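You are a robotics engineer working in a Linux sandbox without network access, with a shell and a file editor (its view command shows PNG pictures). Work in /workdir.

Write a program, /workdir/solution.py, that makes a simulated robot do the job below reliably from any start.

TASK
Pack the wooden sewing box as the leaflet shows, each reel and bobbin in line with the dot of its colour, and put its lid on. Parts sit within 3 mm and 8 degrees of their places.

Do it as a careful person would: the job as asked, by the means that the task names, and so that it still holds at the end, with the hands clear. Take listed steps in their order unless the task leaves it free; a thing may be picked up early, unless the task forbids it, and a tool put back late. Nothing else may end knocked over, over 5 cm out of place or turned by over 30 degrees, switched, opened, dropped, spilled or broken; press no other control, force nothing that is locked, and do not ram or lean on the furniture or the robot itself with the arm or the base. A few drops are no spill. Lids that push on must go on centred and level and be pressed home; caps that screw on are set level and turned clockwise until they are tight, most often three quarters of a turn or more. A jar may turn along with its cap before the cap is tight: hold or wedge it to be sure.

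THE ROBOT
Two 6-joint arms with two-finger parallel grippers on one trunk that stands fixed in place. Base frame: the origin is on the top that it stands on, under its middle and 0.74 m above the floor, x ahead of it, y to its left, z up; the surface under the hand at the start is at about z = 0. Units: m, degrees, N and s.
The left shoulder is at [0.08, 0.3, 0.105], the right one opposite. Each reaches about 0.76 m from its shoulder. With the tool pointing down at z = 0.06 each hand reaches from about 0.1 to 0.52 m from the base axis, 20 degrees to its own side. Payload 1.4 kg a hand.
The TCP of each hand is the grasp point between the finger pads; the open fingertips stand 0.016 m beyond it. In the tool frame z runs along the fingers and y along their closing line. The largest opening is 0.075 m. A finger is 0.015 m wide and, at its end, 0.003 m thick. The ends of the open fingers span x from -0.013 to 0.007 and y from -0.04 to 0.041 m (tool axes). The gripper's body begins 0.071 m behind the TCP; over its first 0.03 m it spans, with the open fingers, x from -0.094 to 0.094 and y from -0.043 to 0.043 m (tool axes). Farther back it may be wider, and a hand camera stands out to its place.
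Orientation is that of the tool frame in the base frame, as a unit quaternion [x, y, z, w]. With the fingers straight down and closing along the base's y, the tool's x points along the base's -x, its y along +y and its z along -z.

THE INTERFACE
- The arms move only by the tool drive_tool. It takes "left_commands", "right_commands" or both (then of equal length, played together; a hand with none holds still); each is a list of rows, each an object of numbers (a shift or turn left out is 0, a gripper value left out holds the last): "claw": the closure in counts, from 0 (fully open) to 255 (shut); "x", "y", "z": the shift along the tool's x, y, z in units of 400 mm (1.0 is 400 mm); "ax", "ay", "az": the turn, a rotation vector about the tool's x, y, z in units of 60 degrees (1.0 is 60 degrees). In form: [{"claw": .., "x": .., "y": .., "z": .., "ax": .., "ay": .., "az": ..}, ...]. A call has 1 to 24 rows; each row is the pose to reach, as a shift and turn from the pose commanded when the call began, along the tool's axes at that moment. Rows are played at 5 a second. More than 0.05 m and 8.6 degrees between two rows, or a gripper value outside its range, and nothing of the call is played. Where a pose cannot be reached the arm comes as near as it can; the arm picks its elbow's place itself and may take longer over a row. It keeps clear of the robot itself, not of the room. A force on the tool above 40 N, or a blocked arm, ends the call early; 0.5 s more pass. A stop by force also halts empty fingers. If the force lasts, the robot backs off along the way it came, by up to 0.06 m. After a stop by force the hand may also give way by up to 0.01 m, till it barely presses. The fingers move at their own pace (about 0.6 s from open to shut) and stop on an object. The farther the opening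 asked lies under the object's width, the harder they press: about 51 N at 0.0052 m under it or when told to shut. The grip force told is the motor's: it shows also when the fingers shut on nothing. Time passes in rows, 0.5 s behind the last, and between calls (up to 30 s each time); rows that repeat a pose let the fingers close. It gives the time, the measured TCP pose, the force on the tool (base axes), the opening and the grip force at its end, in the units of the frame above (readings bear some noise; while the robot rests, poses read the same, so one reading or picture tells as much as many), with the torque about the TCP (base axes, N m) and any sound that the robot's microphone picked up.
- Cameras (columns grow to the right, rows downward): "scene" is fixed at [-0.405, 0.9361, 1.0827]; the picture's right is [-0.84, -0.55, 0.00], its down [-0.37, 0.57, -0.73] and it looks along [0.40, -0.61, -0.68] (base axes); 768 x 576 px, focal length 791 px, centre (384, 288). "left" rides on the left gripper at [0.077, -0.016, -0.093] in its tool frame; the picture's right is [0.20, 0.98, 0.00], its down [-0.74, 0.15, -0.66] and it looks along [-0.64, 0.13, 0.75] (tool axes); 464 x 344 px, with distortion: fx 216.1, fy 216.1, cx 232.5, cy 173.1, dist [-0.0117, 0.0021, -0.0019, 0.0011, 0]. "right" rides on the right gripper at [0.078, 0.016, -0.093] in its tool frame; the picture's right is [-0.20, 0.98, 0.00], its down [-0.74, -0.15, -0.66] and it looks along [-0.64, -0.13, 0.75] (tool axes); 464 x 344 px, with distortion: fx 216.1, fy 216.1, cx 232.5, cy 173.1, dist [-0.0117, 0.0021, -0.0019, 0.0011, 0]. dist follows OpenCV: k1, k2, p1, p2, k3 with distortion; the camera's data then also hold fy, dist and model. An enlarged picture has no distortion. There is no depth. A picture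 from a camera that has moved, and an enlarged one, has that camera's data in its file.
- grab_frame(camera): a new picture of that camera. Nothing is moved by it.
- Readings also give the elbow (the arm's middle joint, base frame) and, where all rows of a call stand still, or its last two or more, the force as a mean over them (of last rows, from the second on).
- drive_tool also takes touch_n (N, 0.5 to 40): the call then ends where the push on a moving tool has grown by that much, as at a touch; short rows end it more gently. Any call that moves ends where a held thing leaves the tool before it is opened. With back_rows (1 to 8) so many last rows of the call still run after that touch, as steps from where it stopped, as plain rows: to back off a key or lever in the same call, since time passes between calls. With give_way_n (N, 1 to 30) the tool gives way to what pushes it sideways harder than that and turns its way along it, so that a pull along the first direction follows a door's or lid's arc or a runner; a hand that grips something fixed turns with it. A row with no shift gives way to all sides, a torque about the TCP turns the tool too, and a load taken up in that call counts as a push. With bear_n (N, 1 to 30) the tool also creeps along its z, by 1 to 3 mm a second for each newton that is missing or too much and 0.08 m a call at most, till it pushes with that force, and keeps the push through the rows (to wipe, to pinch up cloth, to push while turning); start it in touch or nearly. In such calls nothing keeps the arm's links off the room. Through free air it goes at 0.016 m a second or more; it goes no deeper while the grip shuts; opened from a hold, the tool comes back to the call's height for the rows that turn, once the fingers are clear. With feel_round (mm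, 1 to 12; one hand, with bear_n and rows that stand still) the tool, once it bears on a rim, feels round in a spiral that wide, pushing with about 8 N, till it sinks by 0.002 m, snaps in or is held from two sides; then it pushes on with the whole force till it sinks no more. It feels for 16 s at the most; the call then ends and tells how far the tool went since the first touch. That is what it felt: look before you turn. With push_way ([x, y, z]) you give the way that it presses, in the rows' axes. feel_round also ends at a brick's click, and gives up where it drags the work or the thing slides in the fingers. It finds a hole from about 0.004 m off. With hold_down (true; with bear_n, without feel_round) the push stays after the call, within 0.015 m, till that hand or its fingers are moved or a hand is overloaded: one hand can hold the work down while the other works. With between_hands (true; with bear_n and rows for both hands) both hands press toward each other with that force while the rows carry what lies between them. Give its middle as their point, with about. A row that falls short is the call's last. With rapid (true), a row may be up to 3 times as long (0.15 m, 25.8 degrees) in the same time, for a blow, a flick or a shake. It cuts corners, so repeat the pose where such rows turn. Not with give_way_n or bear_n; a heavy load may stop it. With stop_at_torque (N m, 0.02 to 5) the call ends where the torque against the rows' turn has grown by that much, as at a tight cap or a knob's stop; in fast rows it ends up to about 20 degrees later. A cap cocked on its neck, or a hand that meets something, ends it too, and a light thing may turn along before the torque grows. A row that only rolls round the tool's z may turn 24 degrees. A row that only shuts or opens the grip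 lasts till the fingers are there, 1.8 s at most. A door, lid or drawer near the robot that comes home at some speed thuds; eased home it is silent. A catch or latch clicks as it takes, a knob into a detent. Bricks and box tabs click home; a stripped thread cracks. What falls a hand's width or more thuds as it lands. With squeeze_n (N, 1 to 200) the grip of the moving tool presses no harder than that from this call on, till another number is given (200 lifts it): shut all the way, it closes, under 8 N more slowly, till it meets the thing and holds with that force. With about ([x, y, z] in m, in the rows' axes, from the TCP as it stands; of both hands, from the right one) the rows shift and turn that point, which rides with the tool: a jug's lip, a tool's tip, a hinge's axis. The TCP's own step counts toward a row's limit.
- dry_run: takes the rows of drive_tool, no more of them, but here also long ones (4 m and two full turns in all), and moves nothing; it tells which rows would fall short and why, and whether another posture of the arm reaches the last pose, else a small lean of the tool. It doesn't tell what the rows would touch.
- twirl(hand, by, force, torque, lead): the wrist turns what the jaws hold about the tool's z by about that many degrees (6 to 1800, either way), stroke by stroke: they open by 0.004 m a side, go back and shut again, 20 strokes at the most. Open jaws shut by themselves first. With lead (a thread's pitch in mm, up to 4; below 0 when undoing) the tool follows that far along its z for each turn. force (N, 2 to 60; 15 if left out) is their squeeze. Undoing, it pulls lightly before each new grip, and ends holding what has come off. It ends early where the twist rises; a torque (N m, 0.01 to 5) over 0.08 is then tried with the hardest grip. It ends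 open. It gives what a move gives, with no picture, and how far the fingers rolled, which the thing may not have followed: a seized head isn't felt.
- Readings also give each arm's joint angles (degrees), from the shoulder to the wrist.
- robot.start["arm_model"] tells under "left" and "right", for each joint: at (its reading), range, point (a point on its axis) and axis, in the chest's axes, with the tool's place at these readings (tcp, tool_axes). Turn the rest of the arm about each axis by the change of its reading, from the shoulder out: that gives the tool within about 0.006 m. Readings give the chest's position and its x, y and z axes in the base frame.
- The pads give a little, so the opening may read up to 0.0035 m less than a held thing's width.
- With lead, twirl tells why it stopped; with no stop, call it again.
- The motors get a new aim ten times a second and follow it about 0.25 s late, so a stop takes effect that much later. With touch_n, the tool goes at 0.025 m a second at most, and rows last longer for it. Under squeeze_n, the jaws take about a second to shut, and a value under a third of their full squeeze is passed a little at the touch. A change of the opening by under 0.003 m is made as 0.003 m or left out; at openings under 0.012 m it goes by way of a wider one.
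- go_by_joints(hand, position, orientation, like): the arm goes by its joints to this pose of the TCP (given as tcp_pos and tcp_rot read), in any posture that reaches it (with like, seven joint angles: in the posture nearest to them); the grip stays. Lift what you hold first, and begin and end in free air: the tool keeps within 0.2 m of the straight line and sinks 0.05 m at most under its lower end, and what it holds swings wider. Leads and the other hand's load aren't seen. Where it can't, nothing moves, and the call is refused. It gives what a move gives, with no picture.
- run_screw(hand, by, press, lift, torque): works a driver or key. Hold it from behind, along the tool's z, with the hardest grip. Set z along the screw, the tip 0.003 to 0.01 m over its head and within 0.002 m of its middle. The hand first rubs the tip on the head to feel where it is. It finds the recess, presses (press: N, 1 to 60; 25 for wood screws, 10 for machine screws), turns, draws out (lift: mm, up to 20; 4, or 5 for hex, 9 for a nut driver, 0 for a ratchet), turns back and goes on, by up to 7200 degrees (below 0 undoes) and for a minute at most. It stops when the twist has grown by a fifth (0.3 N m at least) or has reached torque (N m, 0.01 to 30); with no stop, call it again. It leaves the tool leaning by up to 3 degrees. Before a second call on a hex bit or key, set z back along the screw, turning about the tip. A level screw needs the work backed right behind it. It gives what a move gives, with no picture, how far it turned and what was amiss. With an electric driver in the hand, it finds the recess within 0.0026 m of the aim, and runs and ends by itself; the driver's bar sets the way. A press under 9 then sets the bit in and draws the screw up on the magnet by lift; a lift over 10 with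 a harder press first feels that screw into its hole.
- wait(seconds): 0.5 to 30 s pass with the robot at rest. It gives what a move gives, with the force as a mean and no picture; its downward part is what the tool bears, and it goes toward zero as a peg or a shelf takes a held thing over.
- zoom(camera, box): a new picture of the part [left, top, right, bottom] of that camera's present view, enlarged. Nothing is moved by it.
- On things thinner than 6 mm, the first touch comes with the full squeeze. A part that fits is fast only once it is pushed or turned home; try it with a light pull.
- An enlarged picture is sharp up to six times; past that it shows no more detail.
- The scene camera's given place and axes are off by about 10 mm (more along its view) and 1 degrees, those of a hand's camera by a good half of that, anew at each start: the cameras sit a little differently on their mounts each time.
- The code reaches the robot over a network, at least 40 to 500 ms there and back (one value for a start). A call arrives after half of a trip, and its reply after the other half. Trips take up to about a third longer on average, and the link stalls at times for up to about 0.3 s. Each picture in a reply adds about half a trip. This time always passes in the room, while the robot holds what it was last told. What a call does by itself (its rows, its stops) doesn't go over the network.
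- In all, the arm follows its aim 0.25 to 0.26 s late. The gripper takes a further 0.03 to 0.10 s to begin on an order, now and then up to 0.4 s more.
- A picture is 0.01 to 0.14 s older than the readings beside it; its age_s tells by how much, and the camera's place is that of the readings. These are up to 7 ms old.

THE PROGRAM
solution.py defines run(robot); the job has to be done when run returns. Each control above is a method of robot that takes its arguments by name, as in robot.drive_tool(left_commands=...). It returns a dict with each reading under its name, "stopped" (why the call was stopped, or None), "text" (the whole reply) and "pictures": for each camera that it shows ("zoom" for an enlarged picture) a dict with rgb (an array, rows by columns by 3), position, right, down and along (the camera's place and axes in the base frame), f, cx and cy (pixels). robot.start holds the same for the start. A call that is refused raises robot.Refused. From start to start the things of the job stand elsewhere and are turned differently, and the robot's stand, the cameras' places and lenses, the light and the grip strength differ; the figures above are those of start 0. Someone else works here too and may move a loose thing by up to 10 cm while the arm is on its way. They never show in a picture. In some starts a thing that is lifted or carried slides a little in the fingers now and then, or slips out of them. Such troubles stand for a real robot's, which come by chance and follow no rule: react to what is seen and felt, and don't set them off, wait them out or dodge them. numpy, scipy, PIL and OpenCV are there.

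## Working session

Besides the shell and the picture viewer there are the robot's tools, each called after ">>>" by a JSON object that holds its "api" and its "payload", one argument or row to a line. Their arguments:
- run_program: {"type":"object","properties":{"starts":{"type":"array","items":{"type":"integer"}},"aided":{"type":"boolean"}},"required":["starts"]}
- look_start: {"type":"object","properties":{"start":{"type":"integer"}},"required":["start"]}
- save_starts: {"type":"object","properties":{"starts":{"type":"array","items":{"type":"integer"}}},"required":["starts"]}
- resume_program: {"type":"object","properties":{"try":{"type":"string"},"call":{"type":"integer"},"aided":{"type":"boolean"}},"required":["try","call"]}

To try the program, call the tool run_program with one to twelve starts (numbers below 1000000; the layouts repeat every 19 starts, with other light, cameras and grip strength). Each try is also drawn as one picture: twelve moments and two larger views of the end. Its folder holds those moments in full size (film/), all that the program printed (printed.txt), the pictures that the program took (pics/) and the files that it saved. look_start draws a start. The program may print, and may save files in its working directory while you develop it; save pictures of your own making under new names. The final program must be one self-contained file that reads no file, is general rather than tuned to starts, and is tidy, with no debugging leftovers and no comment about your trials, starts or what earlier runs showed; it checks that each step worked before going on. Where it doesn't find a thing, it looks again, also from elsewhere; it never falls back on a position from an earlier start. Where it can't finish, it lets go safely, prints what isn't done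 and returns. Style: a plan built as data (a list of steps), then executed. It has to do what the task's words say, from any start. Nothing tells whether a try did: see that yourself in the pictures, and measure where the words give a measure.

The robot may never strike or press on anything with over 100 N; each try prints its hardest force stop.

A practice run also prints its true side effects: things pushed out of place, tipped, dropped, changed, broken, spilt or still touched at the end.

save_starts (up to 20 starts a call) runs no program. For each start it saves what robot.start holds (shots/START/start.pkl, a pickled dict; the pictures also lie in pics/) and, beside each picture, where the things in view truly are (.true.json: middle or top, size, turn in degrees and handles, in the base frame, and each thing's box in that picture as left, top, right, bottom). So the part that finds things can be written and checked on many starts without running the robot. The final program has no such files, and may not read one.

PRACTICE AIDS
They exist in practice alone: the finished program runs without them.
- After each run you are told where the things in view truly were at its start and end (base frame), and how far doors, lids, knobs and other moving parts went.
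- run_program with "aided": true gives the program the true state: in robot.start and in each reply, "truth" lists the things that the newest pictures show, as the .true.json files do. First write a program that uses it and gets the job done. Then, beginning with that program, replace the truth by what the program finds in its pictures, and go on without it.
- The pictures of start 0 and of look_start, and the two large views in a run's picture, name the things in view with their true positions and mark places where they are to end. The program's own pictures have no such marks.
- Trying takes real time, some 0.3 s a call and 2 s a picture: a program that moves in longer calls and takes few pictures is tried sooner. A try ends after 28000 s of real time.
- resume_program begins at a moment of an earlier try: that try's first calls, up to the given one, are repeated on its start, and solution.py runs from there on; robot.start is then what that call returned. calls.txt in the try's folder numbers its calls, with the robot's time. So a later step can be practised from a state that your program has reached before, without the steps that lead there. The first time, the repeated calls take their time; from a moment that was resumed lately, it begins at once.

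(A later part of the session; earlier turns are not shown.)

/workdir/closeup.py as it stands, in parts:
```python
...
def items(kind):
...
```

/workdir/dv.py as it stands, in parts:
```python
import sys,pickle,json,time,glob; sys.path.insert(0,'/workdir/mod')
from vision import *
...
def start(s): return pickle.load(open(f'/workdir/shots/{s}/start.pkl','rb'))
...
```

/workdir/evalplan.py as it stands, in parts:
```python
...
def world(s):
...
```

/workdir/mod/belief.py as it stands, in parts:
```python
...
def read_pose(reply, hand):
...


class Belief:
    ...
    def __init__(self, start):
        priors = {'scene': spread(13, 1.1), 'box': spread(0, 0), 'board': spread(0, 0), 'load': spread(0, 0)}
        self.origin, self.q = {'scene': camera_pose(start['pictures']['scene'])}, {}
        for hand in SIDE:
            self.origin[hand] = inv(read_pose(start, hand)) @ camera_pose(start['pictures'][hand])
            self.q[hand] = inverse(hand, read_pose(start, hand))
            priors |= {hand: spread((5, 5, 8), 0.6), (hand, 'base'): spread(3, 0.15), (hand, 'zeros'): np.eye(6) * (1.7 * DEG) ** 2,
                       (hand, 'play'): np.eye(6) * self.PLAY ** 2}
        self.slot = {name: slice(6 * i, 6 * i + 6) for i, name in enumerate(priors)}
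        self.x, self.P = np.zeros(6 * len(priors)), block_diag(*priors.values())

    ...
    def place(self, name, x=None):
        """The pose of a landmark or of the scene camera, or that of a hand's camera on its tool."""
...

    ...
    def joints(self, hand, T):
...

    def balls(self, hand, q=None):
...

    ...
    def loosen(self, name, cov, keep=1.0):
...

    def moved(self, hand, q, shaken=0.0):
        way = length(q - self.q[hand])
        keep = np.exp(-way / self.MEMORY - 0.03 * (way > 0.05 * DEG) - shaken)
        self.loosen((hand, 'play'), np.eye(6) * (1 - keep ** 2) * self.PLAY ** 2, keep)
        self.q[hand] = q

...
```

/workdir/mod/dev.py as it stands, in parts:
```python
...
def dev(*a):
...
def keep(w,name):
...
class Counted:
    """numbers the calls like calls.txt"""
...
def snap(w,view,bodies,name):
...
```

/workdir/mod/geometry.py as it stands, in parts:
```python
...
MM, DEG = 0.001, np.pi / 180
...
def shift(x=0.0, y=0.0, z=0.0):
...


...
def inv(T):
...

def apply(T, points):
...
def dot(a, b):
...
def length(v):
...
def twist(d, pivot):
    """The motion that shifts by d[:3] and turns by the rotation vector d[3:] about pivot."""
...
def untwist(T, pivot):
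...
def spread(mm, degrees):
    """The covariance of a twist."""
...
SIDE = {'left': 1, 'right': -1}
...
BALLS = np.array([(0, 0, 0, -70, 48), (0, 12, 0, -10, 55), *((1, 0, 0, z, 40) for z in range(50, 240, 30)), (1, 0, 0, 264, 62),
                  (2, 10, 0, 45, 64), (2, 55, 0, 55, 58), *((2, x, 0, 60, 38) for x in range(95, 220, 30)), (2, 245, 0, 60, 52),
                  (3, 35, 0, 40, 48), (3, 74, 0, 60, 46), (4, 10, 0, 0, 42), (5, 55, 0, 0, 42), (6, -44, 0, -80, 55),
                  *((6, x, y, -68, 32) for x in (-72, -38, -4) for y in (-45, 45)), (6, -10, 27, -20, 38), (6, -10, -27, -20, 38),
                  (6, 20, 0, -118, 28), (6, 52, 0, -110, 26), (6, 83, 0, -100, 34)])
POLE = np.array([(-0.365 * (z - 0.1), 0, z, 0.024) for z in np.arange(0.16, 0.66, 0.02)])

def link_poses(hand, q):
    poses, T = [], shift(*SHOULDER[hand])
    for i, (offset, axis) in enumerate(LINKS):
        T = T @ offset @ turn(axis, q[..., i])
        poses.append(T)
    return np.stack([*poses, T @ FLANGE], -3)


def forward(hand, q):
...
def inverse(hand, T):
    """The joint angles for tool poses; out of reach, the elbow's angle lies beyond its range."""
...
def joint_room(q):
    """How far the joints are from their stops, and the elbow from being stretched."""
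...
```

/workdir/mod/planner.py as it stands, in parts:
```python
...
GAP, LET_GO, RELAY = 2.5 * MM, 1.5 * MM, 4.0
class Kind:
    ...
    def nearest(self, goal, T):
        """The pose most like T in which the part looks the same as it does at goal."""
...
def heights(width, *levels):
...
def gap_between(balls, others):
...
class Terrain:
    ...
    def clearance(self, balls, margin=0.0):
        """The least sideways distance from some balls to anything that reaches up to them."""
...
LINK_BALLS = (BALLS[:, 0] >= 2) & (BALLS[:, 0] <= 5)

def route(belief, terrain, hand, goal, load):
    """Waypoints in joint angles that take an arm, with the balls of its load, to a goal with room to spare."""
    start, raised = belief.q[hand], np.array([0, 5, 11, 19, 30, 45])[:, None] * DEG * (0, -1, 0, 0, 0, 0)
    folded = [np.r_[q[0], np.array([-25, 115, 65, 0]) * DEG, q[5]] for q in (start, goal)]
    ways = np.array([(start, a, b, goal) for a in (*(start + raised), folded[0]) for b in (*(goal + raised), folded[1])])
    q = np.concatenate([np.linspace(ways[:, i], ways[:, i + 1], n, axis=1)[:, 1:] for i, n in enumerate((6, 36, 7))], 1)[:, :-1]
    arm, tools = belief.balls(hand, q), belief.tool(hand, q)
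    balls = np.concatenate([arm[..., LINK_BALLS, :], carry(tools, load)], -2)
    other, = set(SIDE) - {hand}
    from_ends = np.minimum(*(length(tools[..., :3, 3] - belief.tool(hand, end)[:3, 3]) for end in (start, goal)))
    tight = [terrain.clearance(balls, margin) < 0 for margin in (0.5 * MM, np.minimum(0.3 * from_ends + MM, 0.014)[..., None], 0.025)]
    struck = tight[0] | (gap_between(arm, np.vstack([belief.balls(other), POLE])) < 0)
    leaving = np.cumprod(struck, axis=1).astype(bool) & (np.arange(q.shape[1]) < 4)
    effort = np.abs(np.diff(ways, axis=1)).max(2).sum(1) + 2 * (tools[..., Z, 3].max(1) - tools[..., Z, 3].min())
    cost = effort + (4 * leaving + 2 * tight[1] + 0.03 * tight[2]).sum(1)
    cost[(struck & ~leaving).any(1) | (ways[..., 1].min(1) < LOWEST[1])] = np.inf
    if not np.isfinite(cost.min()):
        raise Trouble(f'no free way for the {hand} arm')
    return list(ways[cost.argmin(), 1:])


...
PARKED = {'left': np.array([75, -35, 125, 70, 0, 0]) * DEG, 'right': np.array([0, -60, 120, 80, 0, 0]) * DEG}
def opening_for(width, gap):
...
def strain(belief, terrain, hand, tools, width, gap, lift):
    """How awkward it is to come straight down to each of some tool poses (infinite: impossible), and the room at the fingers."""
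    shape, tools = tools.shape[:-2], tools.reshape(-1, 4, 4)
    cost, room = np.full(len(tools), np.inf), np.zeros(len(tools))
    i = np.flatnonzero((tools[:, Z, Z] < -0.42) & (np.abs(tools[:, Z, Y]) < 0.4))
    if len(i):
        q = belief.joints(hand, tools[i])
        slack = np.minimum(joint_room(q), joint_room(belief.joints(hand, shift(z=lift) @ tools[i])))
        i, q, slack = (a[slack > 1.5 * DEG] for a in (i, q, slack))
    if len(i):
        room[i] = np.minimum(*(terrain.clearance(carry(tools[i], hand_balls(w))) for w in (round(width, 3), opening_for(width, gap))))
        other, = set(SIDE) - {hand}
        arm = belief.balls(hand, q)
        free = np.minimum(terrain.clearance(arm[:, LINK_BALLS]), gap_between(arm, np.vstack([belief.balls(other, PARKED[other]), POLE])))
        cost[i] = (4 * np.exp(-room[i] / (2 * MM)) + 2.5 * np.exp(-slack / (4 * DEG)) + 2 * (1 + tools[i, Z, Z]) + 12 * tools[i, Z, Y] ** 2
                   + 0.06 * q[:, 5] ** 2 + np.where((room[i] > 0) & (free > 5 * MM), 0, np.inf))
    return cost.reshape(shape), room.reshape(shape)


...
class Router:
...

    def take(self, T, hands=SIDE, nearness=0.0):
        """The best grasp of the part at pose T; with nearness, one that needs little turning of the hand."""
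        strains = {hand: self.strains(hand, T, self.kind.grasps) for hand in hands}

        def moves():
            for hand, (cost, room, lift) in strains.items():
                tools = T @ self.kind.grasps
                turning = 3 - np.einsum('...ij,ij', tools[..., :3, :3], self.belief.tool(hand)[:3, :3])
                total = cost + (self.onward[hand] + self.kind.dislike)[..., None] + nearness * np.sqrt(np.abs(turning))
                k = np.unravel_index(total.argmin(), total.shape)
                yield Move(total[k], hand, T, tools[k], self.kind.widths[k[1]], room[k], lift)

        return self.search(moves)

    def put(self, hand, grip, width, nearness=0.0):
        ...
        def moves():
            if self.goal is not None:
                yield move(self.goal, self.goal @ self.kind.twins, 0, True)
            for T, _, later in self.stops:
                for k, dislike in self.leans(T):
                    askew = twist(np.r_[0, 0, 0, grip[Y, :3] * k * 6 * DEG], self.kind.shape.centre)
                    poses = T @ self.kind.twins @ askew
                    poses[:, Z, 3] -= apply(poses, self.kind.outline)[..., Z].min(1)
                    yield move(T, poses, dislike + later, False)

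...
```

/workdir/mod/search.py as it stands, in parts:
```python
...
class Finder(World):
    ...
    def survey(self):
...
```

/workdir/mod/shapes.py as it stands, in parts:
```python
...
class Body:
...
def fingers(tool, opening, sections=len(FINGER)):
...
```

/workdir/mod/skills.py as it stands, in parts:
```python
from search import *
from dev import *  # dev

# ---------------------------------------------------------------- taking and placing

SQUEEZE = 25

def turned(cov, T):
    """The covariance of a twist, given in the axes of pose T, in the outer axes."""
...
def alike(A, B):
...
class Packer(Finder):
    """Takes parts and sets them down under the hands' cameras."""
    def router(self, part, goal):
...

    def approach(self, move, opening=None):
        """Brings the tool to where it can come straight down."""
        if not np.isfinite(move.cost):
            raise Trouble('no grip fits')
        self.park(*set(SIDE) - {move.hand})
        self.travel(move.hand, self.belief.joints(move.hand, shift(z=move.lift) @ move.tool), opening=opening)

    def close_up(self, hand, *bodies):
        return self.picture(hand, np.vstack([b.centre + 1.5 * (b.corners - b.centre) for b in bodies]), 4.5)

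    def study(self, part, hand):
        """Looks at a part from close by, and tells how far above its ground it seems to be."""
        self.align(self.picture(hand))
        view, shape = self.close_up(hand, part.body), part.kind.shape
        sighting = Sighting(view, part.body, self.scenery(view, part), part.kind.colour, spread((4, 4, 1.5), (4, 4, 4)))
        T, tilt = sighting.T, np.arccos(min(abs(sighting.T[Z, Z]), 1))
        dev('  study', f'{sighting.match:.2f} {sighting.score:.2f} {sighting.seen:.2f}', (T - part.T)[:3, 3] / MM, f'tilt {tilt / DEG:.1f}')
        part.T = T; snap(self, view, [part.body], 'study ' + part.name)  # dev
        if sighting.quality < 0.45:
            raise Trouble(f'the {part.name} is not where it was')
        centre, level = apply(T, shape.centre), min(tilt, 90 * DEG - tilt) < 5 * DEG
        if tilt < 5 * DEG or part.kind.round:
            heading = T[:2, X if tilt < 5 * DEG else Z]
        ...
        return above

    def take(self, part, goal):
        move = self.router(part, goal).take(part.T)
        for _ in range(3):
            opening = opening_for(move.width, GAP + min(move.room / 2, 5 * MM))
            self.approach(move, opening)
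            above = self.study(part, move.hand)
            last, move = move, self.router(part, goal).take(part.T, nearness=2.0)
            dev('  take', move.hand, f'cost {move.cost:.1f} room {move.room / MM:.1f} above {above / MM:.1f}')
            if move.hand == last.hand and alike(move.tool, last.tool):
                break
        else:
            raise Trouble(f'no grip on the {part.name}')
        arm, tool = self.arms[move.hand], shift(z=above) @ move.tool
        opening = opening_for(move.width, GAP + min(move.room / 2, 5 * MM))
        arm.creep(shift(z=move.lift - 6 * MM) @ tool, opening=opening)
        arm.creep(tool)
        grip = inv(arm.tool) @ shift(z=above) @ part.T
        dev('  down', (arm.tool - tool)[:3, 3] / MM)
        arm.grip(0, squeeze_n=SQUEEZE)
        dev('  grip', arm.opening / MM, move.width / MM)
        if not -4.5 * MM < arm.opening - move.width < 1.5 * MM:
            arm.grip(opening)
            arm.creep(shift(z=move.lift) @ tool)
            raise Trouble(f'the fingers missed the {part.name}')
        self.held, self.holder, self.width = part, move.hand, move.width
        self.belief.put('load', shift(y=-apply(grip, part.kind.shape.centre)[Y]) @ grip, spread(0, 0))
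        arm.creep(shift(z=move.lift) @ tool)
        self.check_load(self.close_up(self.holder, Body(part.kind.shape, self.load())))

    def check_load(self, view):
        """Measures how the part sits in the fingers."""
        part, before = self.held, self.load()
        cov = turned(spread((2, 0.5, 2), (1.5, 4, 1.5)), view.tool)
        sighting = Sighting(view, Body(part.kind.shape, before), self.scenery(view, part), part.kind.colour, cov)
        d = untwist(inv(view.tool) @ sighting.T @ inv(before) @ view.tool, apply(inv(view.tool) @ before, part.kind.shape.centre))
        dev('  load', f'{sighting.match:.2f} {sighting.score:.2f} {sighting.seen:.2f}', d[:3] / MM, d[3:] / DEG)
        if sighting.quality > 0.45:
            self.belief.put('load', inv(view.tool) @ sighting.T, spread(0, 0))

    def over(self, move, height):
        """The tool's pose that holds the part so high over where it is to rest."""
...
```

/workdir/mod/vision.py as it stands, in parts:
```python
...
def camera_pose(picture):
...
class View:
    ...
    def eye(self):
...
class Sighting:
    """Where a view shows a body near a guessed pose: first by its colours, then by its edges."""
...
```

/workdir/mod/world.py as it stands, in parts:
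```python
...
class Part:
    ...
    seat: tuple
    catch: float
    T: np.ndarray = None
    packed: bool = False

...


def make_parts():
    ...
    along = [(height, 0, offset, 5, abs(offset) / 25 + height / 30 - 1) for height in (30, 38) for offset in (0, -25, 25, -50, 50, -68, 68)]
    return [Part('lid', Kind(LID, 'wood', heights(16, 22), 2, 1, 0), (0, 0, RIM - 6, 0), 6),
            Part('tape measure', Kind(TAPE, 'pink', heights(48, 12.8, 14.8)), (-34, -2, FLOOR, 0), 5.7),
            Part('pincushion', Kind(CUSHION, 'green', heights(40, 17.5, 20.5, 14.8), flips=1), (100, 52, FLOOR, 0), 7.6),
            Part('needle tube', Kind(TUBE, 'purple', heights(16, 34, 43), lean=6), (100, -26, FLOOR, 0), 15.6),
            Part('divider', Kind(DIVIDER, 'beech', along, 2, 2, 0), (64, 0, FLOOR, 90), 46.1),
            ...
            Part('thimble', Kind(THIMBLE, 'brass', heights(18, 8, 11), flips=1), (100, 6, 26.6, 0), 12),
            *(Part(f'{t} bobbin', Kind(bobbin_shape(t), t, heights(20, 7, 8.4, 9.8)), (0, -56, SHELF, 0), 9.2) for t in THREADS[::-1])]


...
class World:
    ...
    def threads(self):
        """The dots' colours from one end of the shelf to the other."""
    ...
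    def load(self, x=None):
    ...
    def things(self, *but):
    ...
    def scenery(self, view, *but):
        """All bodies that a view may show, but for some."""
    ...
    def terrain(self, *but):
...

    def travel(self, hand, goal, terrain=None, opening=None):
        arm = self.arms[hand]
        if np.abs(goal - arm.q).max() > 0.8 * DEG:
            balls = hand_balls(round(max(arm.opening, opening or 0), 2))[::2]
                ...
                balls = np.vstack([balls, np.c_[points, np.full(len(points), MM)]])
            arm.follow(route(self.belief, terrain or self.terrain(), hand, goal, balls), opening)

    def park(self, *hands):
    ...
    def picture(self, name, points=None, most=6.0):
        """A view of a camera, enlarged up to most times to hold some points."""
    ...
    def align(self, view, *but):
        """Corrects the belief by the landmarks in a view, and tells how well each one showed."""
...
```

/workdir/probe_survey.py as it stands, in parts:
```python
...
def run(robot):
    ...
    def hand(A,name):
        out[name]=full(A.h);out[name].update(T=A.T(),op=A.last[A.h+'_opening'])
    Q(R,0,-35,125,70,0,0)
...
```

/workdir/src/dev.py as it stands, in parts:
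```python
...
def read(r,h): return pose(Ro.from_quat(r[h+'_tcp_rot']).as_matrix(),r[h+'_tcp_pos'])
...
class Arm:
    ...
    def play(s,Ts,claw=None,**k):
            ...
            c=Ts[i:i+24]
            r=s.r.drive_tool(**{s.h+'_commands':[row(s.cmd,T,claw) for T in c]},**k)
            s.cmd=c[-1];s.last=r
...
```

```bash
cd /workdir; cat > mod/arm.py <<'E'
from belief import *

# ---------------------------------------------------------------- driving an arm

WIDE, FRICTION = 0.075, 0.27 * DEG
STIFFNESS = np.array([70, 70, 70, 9, 9, 9])


class Trouble(Exception):
    """A move or a look did not turn out as planned."""


def strides(hand, start, end, pace):
    """Joint angles from start to end, so far apart that each makes one row, easing in and out."""
    fine = np.linspace(start, end, 41)
    T = forward(hand, fine)
    steps = untwist(inv(T[:-1]) @ T[1:], np.zeros(3))
    rows = np.r_[0, np.cumsum(np.maximum(length(steps[:, :3]) / 0.045, length(steps[:, 3:]) / (8 * DEG)) / pace + 1e-9)]
    share = np.cumsum(np.r_[0.7, np.ones(int(rows[-1])), 0.3])
    return np.array([np.interp(share / share[-1] * rows[-1], rows, column) for column in fine.T]).T


class Arm:
    """One arm. aim holds the joint angles last commanded, which the soft joints trail."""

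    def __init__(self, robot, hand, belief):
        self.robot, self.hand, self.belief = robot, hand, belief
        self.note(robot.start)
        self.aim, self.homed = self.q, False

    @property
    def q(self):
        return self.belief.q[self.hand]

    @property
    def tool(self):
        return self.belief.tool(self.hand)

    def note(self, reply):
        self.belief.moved(self.hand, inverse(self.hand, read_pose(reply, self.hand)))
        self.opening, self.force = reply[self.hand + '_opening'], np.array(reply[self.hand + '_contact_force'])

    def commands(self, path, opening=None):
        claw = {} if opening is None else {'claw': float(np.clip(255 * (1 - opening / WIDE), 0, 255))}
        steps = untwist(inv(forward(self.hand, self.aim)) @ forward(self.hand, path), np.zeros(3)) / np.repeat([0.4, 60 * DEG], 3)
        return {self.hand + '_commands': [dict(zip(('x', 'y', 'z', 'ax', 'ay', 'az'), step.tolist()), **claw) for step in steps]}

    def allowed(self, waypoints):
        """Whether the robot would follow a way without coming too near to itself."""
        path = np.vstack([np.linspace(a, b, n + 1)[1:] for a, b, n in zip([self.aim, *waypoints], waypoints, (3, 14, 3, 2))])
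        return 'fall short' not in self.robot.dry_run(**self.commands(path))['text']

    def play(self, path, opening=None, **options):
        """Drives through joint angles, a row for each."""
        self.homed = False
        for rows in np.array_split(np.array(path), (len(path) + 23) // 24):
            reply = self.robot.drive_tool(**self.commands(rows, opening), **options)
            self.note(reply)
            self.aim = self.q if reply['stopped'] else rows[-1]
            if len(reply['text'].split('time:')[0]) > 3: dev('  TEXT', reply['text'].split('time:')[0].strip())  # dev
            if reply['stopped']:
                raise Trouble(f'the {self.hand} arm was {reply["stopped"]}')

    def follow(self, waypoints, opening=None):
        """Drives through waypoints in joint angles, slowly on the first and the last leg."""
        legs = zip([self.aim, *waypoints], waypoints, (0.5, 1, 0.5))
        self.play([q for a, b, pace in legs if np.abs(a - b).max() > 0.01 * DEG for q in strides(self.hand, a, b, pace)], opening)
        self.aim = np.clip(self.aim, self.q - 3 * FRICTION, self.q + 3 * FRICTION)

    def line(self, T, step):
        """Joint angles along a straight line of the tool, about step apart and closer at the end."""
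        d = untwist(T @ inv(self.tool), self.tool[:3, 3])
        share = np.cumsum(np.r_[np.ones(int(max(length(d[:3]) / step, length(d[3:]) / (5 * DEG)))), 0.6, 0.25])
        path = self.belief.joints(self.hand, twist(d * share[:, None] / share[-1], self.tool[:3, 3]) @ self.tool)
        if joint_room(path).min() < -1.5 * DEG:
            raise Trouble(f'the {self.hand} arm cannot reach')
        return path

    def glide(self, T, step=12 * MM, opening=None):
        """Moves straight on to T, with the joints trailing as they do now."""
        self.play(self.line(T, step) + np.clip(self.aim - self.q, -6 * FRICTION, 6 * FRICTION), opening)

    def rise(self, T, opening=None):
        """Moves straight to T, with no push left on anything."""
        self.play(self.line(T, 12 * MM), opening)

    def home_in(self, T, opening=None):
        """Comes down to T with each joint always from the same side, so that its friction and its backlash repeat."""
        goal, path = self.belief.joints(self.hand, T), self.line(shift(z=4 * MM) @ T, 12 * MM)
        way = np.where(goal - path[-1] < -0.3 * DEG, -1, 1) * np.maximum(np.abs(goal - path[-1]), DEG)
        trail = self.aim - self.q if self.homed else FRICTION * np.sign(way)
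        self.play(np.vstack([path + goal - way - path[-1], goal - way * np.array([[0.5], [0.25], [0.08], [0]])]) + trail, opening)
        self.homed = True

    def press(self, T, point, force):
        """Pushes a point that rides with the tool straight down, toward tool pose T, and eases off again."""
        goal = self.belief.joints(self.hand, T)
        lever = untwist(self.belief.tool(self.hand, self.q + 1e-6 * np.eye(6)) @ inv(self.tool), point)[:, Z] / 1e-6
        self.play(np.repeat(strides(self.hand, self.aim, goal - force * lever / STIFFNESS, 0.3), 2, 0))
        dev('  pressed', (self.tool - T)[:3, 3] / MM, self.force)
        self.play(strides(self.hand, self.aim, self.q, 0.6))

    def grip(self, opening, **options):
        self.play([self.aim], opening, **options)
E
sed -i 's/^from belief import \*$/from belief import *\nfrom dev import *  # dev/' mod/arm.py
python - <<'E'
def sub(f,a,b,n=1):
    s=open(f).read(); assert a in s,(f,a); open(f,'w').write(s.replace(a,b,n))
sub('mod/belief.py',"0.03 * (way > 0.05 * DEG)","0.12 * (way > 0.05 * DEG)")
sub('mod/belief.py',"self.origin, self.q = {'scene': camera_pose(start['pictures']['scene'])}, {}","self.origin, self.q, self.shunned = {'scene': camera_pose(start['pictures']['scene'])}, {}, {hand: [] for hand in SIDE}")
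sub('mod/geometry.py',"\n\n\ndef link_poses","\nFOOT = np.array([(0, 0, z, 0.05) for z in np.arange(0, 0.045, 0.01)])\n\n\ndef link_poses")
sub('mod/planner.py','''        free = np.minimum(terrain.clearance(arm[:, LINK_BALLS]), gap_between(arm, np.vstack([belief.balls(other, PARKED[other]), POLE])))
        cost[i] = (4 * np.exp(-room[i] / (2 * MM)) + 2.5 * np.exp(-slack / (4 * DEG)) + 2 * (1 + tools[i, Z, Z]) + 12 * tools[i, Z, Y] ** 2
                   + 0.06 * q[:, 5] ** 2 + np.where((room[i] > 0) & (free > 5 * MM), 0, np.inf))
''','''        free = np.min([terrain.clearance(arm[:, LINK_BALLS]), gap_between(arm, np.vstack([belief.balls(other, PARKED[other]), POLE])) - 5 * MM,
                       gap_between(arm[:, BALLS[:, 0] >= 4], np.vstack([FOOT, belief.balls(hand)[:2]])) + 12 * MM], 0)
        cost[i] = (4 * np.exp(-room[i] / (2 * MM)) + 2.5 * np.exp(-slack / (4 * DEG)) + 3 * np.exp(-np.abs(free) / (15 * MM))
                   + 2 * (1 + tools[i, Z, Z]) + 12 * tools[i, Z, Y] ** 2 + 0.06 * q[:, 5] ** 2
                   + sum(weight * np.exp(-dot(q - bad, q - bad) / (20 * DEG) ** 2) for bad, weight in belief.shunned[hand])
                   + np.where((room[i] > 0) & (free > 5 * MM), 0, np.inf))
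''')
sub('mod/planner.py','''    """Waypoints in joint angles that take an arm, with the balls of its load, to a goal with room to spare."""''','''    """Ways, as waypoints in joint angles, that take an arm and the balls of its load to a goal; the roomiest first."""''')
sub('mod/planner.py','''    if not np.isfinite(cost.min()):
        raise Trouble(f'no free way for the {hand} arm')
    return list(ways[cost.argmin(), 1:])
''','''    return [list(ways[k, 1:]) for k in np.argsort(cost) if np.isfinite(cost[k])]
''')
sub('mod/planner.py',"def route(","def routes(")
sub('mod/planner.py','''                yield move(self.goal, self.goal @ self.kind.twins, 0, True)
''','''                yield from (move(self.goal, shift(z=drop * MM) @ self.goal @ self.kind.twins, drop / 3, True) for drop in (0, 2))
''')
sub('mod/world.py',"    def travel(self, hand, goal, terrain=None, opening=None):\n        arm = self.arms[hand]\n",
'''    def travel(self, hand, goal, opening=None, then=()):
        """Takes an arm to some joint angles, if it can then go on to others."""
        arm = self.arms[hand]
''')
sub('mod/world.py',"            arm.follow(route(self.belief, terrain or self.terrain(), hand, goal, balls), opening)\n",
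'''            for way in routes(self.belief, self.terrain(), hand, goal, balls)[:12:3]:
                if arm.allowed([*way, *then]):
                    return arm.follow(way, opening)
            raise Trouble(f'no free way for the {hand} arm')
''')
sub('mod/world.py',"heights(48, 12.8, 14.8)","heights(48, 14.5, 12.8)")
sub('mod/world.py',"heights(20, 7, 8.4, 9.8)","heights(20, 7.4, 8.6, 9.8)")
sub('mod/world.py',"""    catch: float
""","""    catch: float
    push: float = 0
""")
sub('mod/world.py',"(0, -56, SHELF, 0), 9.2)","(0, -56, SHELF, 0), 9.2, 14)")
sub('mod/world.py',"(0, 0, RIM - 6, 0), 6)","(0, 0, RIM - 6, 0), 6, 14)")
s=open('mod/skills.py').read()
i=s.index('    def approach'); j=s.index('    def close_up')
s=s[:i]+'''    def approach(self, move, opening=None):
        """Brings the tool to where it can come straight down; tells whether it could."""
        if not np.isfinite(move.cost):
            raise Trouble('no grip fits')
        self.park(*set(SIDE) - {move.hand})
        above, below = (self.belief.joints(move.hand, shift(z=z) @ move.tool) for z in (move.lift, 0))
        try:
            self.travel(move.hand, above, opening, [below])
        except Trouble as trouble:
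            dev('  approach', trouble)
            if 'no free way' not in str(trouble):
                raise
            self.belief.shunned[move.hand].append((below, 20))
            return False
        self.arms[move.hand].home_in(shift(z=move.lift) @ move.tool, opening)
        return True

'''+s[j:]
i=s.index('    def take(self')
s=s[:i]+'''    def take(self, part, goal):
        move = self.router(part, goal).take(part.T)
        for _ in range(6):
            if not self.approach(move, opening_for(move.width, GAP + min(move.room / 2, 5 * MM))):
                move = self.router(part, goal).take(part.T)
                continue
            above = self.study(part, move.hand)
            last, move = move, self.router(part, goal).take(part.T, nearness=2.0)
            dev('  take', move.hand, f'cost {move.cost:.1f} room {move.room / MM:.1f} above {above / MM:.1f}')
            if move.hand == last.hand and alike(move.tool, last.tool):
                break
        else:
            raise Trouble(f'no grip on the {part.name}')
        arm, tool = self.arms[move.hand], shift(z=above) @ move.tool
        opening = opening_for(move.width, GAP + min(move.room / 2, 5 * MM))
        arm.home_in(shift(z=move.lift - 4 * MM) @ tool, opening)
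        arm.glide(tool, 8 * MM)
        grip = inv(arm.tool) @ shift(z=above) @ part.T
        dev('  down', (arm.tool - tool)[:3, 3] / MM)
        arm.grip(0, squeeze_n=SQUEEZE)
        dev('  grip', f'{arm.opening / MM:.1f}', move.width / MM)
        if not -4.5 * MM < arm.opening - move.width < 1.5 * MM:
            arm.grip(opening)
            arm.rise(shift(z=move.lift) @ tool)
            raise Trouble(f'the fingers missed the {part.name}')
        self.held, self.holder, self.width = part, move.hand, move.width
        self.belief.put('load', shift(y=-apply(grip, part.kind.shape.centre)[Y]) @ grip, spread(0, 0))
        arm.rise(shift(z=move.lift) @ tool)
        self.check_load()

    def check_load(self):
        """Measures how the part sits in the fingers."""
        view = self.close_up(self.holder, Body(self.held.kind.shape, self.load()))
        part, before = self.held, self.load()
        cov = turned(spread((2, 0.5, 2), (1.5, 4, 1.5)), view.tool)
        dump(self, view, part, before, 'load')  # dev
        sighting = Sighting(view, Body(part.kind.shape, before), self.scenery(view, part), part.kind.colour, cov)
        d = untwist(inv(view.tool) @ sighting.T @ inv(before) @ view.tool, apply(inv(view.tool) @ before, part.kind.shape.centre))  # dev
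        dev('  load', f'{sighting.match:.2f} {sighting.score:.2f} {sighting.seen:.2f}', d[:3] / MM, d[3:] / DEG)
        if sighting.quality > 0.45:
            self.belief.put('load', inv(view.tool) @ sighting.T, spread(0, 0))

    def over(self, move, height):
        """The tool's pose that holds the part so high over its seat."""
        grip = self.belief.place('load')
        return shift(z=height) @ self.held.kind.nearest(self.goal(self.held), move.tool @ grip) @ inv(grip)

    def off_seat(self, move):
        """How far the held part's foot is from its seat."""
        return untwist(self.arms[self.holder].tool @ inv(self.over(move, 0)), self.goal(self.held)[:3, 3])

    def put(self, goal):
        part, arm = self.held, self.arms[self.holder]
        for _ in range(5):
            move = self.router(part, goal).put(self.holder, self.belief.place('load'), self.width)
            dev('  put', f'cost {move.cost:.1f} room {move.room / MM:.1f}', move.final)
            if self.approach(move):
                break
        else:
            raise Trouble(f'no way to set the {part.name} down')
        if move.final:
            self.insert(move)
        else:
            arm.glide(shift(z=4 * MM) @ move.tool)
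            arm.glide(shift(z=-2 * MM) @ move.tool, 2 * MM)
        tool = arm.tool
        arm.grip(opening_for(move.width, LET_GO + min(move.room / 2, 4 * MM)))
        self.held, part.packed, part.T = None, move.final, move.T
        arm.rise(shift(z=move.lift) @ tool)
        if move.final:
            self.inspect(part, arm.hand)

    def insert(self, move):
        part, arm, catch = self.held, self.arms[self.holder], self.held.catch * MM
        self.belief.loosen('box', spread((0.7, 0.7, 0), (0, 0, 0.2)))
        self.align(self.picture(self.holder))
        for k in range(6):
            arm.home_in(self.over(move, catch + 3 * MM))
            before = arm.tool  # dev
            view = self.picture(self.holder)
            score = self.align(view)
            if k == 0:
                dump(self, view, part, self.load(), 'wide')  # dev
                self.check_load()
            miss = self.off_seat(move)
            dev('  miss', miss[:3] / MM - (0, 0, part.catch + 3), miss[3:] / DEG, 'seen', (arm.tool - before)[:3, 3] / MM, f'{score["box"]:.2f}')
            if length(miss[:2]) < 0.55 * MM:
                break
        for height in sorted({max(catch - 7 * MM, 0), 0}, reverse=True):
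            arm.glide(self.over(move, height), 2.5 * MM if height or catch < 8 * MM else 6 * MM)
            dev('  in', height / MM, self.off_seat(move)[:3] / MM, arm.force)
            if part.push:
                break
        if part.push:
            arm.press(self.over(move, 0), self.goal(part)[:3, 3], part.push)
            dev('  after', self.off_seat(move)[:3] / MM, arm.force)

    def inspect(self, part, hand):
        self.align(self.picture(hand))
        view = self.close_up(hand, part.body)
        dump(self, view, part, part.T, 'seat')  # dev
        sighting = Sighting(view, part.body, self.scenery(view, part), part.kind.colour, spread((1, 1, 2.5), (4, 4, 1)))
        dev('  seat', f'{sighting.match:.2f} {sighting.score:.2f} {sighting.seen:.2f}', (sighting.T - part.T)[:3, 3] / MM, f'tilt {np.arccos(sighting.T[Z, Z]) / DEG:.1f}')
'''
s=s.replace("SQUEEZE = 25","SQUEEZE = 40").replace("from dev import *  # dev\n","")
s=s.replace("        part.T = T; snap(self, view, [part.body], 'study ' + part.name)  # dev\n","        dump(self, view, part, part.T, 'study')  # dev\n")
open('mod/skills.py','w').write(s)
E
cat >> mod/dev.py <<'E'
def dump(w,view,part,T,tag):
    import copy
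    from shapes import TABLE,STAND,POSTS
    v=copy.copy(view);v.rgb=np.clip(np.round(v.rgb),0,255).astype(np.uint8);v.maps={};v.__dict__.pop('hsv',0)
    w.things();st=dict(parts={n:p.T for n,p in w.parts.items() if p.T is not None},box=w.belief.place('box'),board=w.belief.place('board'),leaflet=w.leaflet.T,threads=w.threads())
    pickle.dump((v,part.name,T,st),open(f'd{w.robot.n:04d}_{tag}_{part.name.replace(" ","_")}.pkl','wb'))
E
cat > solution.py <<'E'
import sys,pickle,time; sys.path.insert(0,'/workdir/mod')
from skills import *
def run(robot):
    robot=Counted(robot);w=Packer(robot);t0=time.time()
    w.survey();keep(w,f'state{robot.n}')
    dev('survey',robot.n,robot.t,round(time.time()-t0),[n for n,p in w.parts.items() if p.T is None])
    for n in ('red reel','white reel','black reel','red bobbin','white bobbin','black bobbin','tape measure','pincushion','thimble','chalk','needle tube','divider','lid'):
        p=w.parts[n]
        try:
          for k in range(4):
            dev(n,robot.n,robot.t,round(time.time()-t0))
            if p.T is None: break
            w.take(p,w.goal(p));w.put(w.goal(p))
            if p.packed: break
        except Trouble as e:
            dev('TROUBLE',e)
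            if w.held: break
        keep(w,f'state{robot.n}')
    w.park(*SIDE)
E
export OMP_NUM_THREADS=1; python evalplan.py 3 4 & python evalplan.py 17 18; wait
```

```text
17: whir2l blar1r redr2r blur1r yelr1r whib0l blab1l redb1l blub0l yelb0l tapm1l pinp1l thit16(r6/3.3>6/28.5)(r12/34.0>12/25.5)(r12/34.0>12/25.5)(r12/34.0>12/25.5) chac1r neet0r divd1r lidl0l 11 s
3: blar1l redr1l blur1l yelr1l whir6rl blab0l redb1l blub0l yelb0l whib4l tapm0l pinp2l thit2l chac1l neet1l divd3r lidl1l 18 s
4: whir1l blar1l redr1l blur1l yelr3r whib1l blab0l redb0l blub0l yelb0l tapm1l pinp5l thit16(r12/9.3>12/61.8)ll chac1l neet1l divd2r lidl0l 11 s
18: blar1l redr1l blur2l yelr2r whir5rl blab1l redb1l blub2l yelb1r whib5rl tapm0l pinp1l thit2r chac1r neet0r divd1r lidl0l 21 s
```

```bash
cd /workdir && wc -l mod/*.py solution.py && cat solution.py && ls runs
```

```text
  105 mod/arm.py
   87 mod/belief.py
   42 mod/dev.py
  133 mod/geometry.py
  268 mod/planner.py
  157 mod/search.py
  228 mod/shapes.py
  166 mod/skills.py
  299 mod/vision.py
  199 mod/world.py
   19 solution.py
 1703 total
import sys,pickle,time; sys.path.insert(0,'/workdir/mod')
from skills import *
def run(robot):
    robot=Counted(robot);w=Packer(robot);t0=time.time()
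    w.survey();keep(w,f'state{robot.n}')
    dev('survey',robot.n,robot.t,round(time.time()-t0),[n for n,p in w.parts.items() if p.T is None])
    for n in ('red reel','white reel','black reel','red bobbin','white bobbin','black bobbin','tape measure','pincushion','thimble','chalk','needle tube','divider','lid'):
        p=w.parts[n]
        try:
          for k in range(4):
            dev(n,robot.n,robot.t,round(time.time()-t0))
            if p.T is None: break
            w.take(p,w.goal(p));w.put(w.goal(p))
            if p.packed: break
        except Trouble as e:
            dev('TROUBLE',e)
            if w.held: break
        keep(w,f'state{robot.n}')
    w.park(*SIDE)
002_start1
003_start5
004_start5
005_start5
006_start0
006_start1
006_start13
006_start2
006_start4
006_start7
007_start1
007_start14
007_start4
008_start0
008_start1
008_start13
008_start7
009_start10
009_start14
009_start17
009_start18
009_start3
009_start4
009_start8
009_start9
010_start0
010_start5
011_start0
011_start3
012_start0
013_start0
014_start0
015_start3
016_start3
016_start9
```

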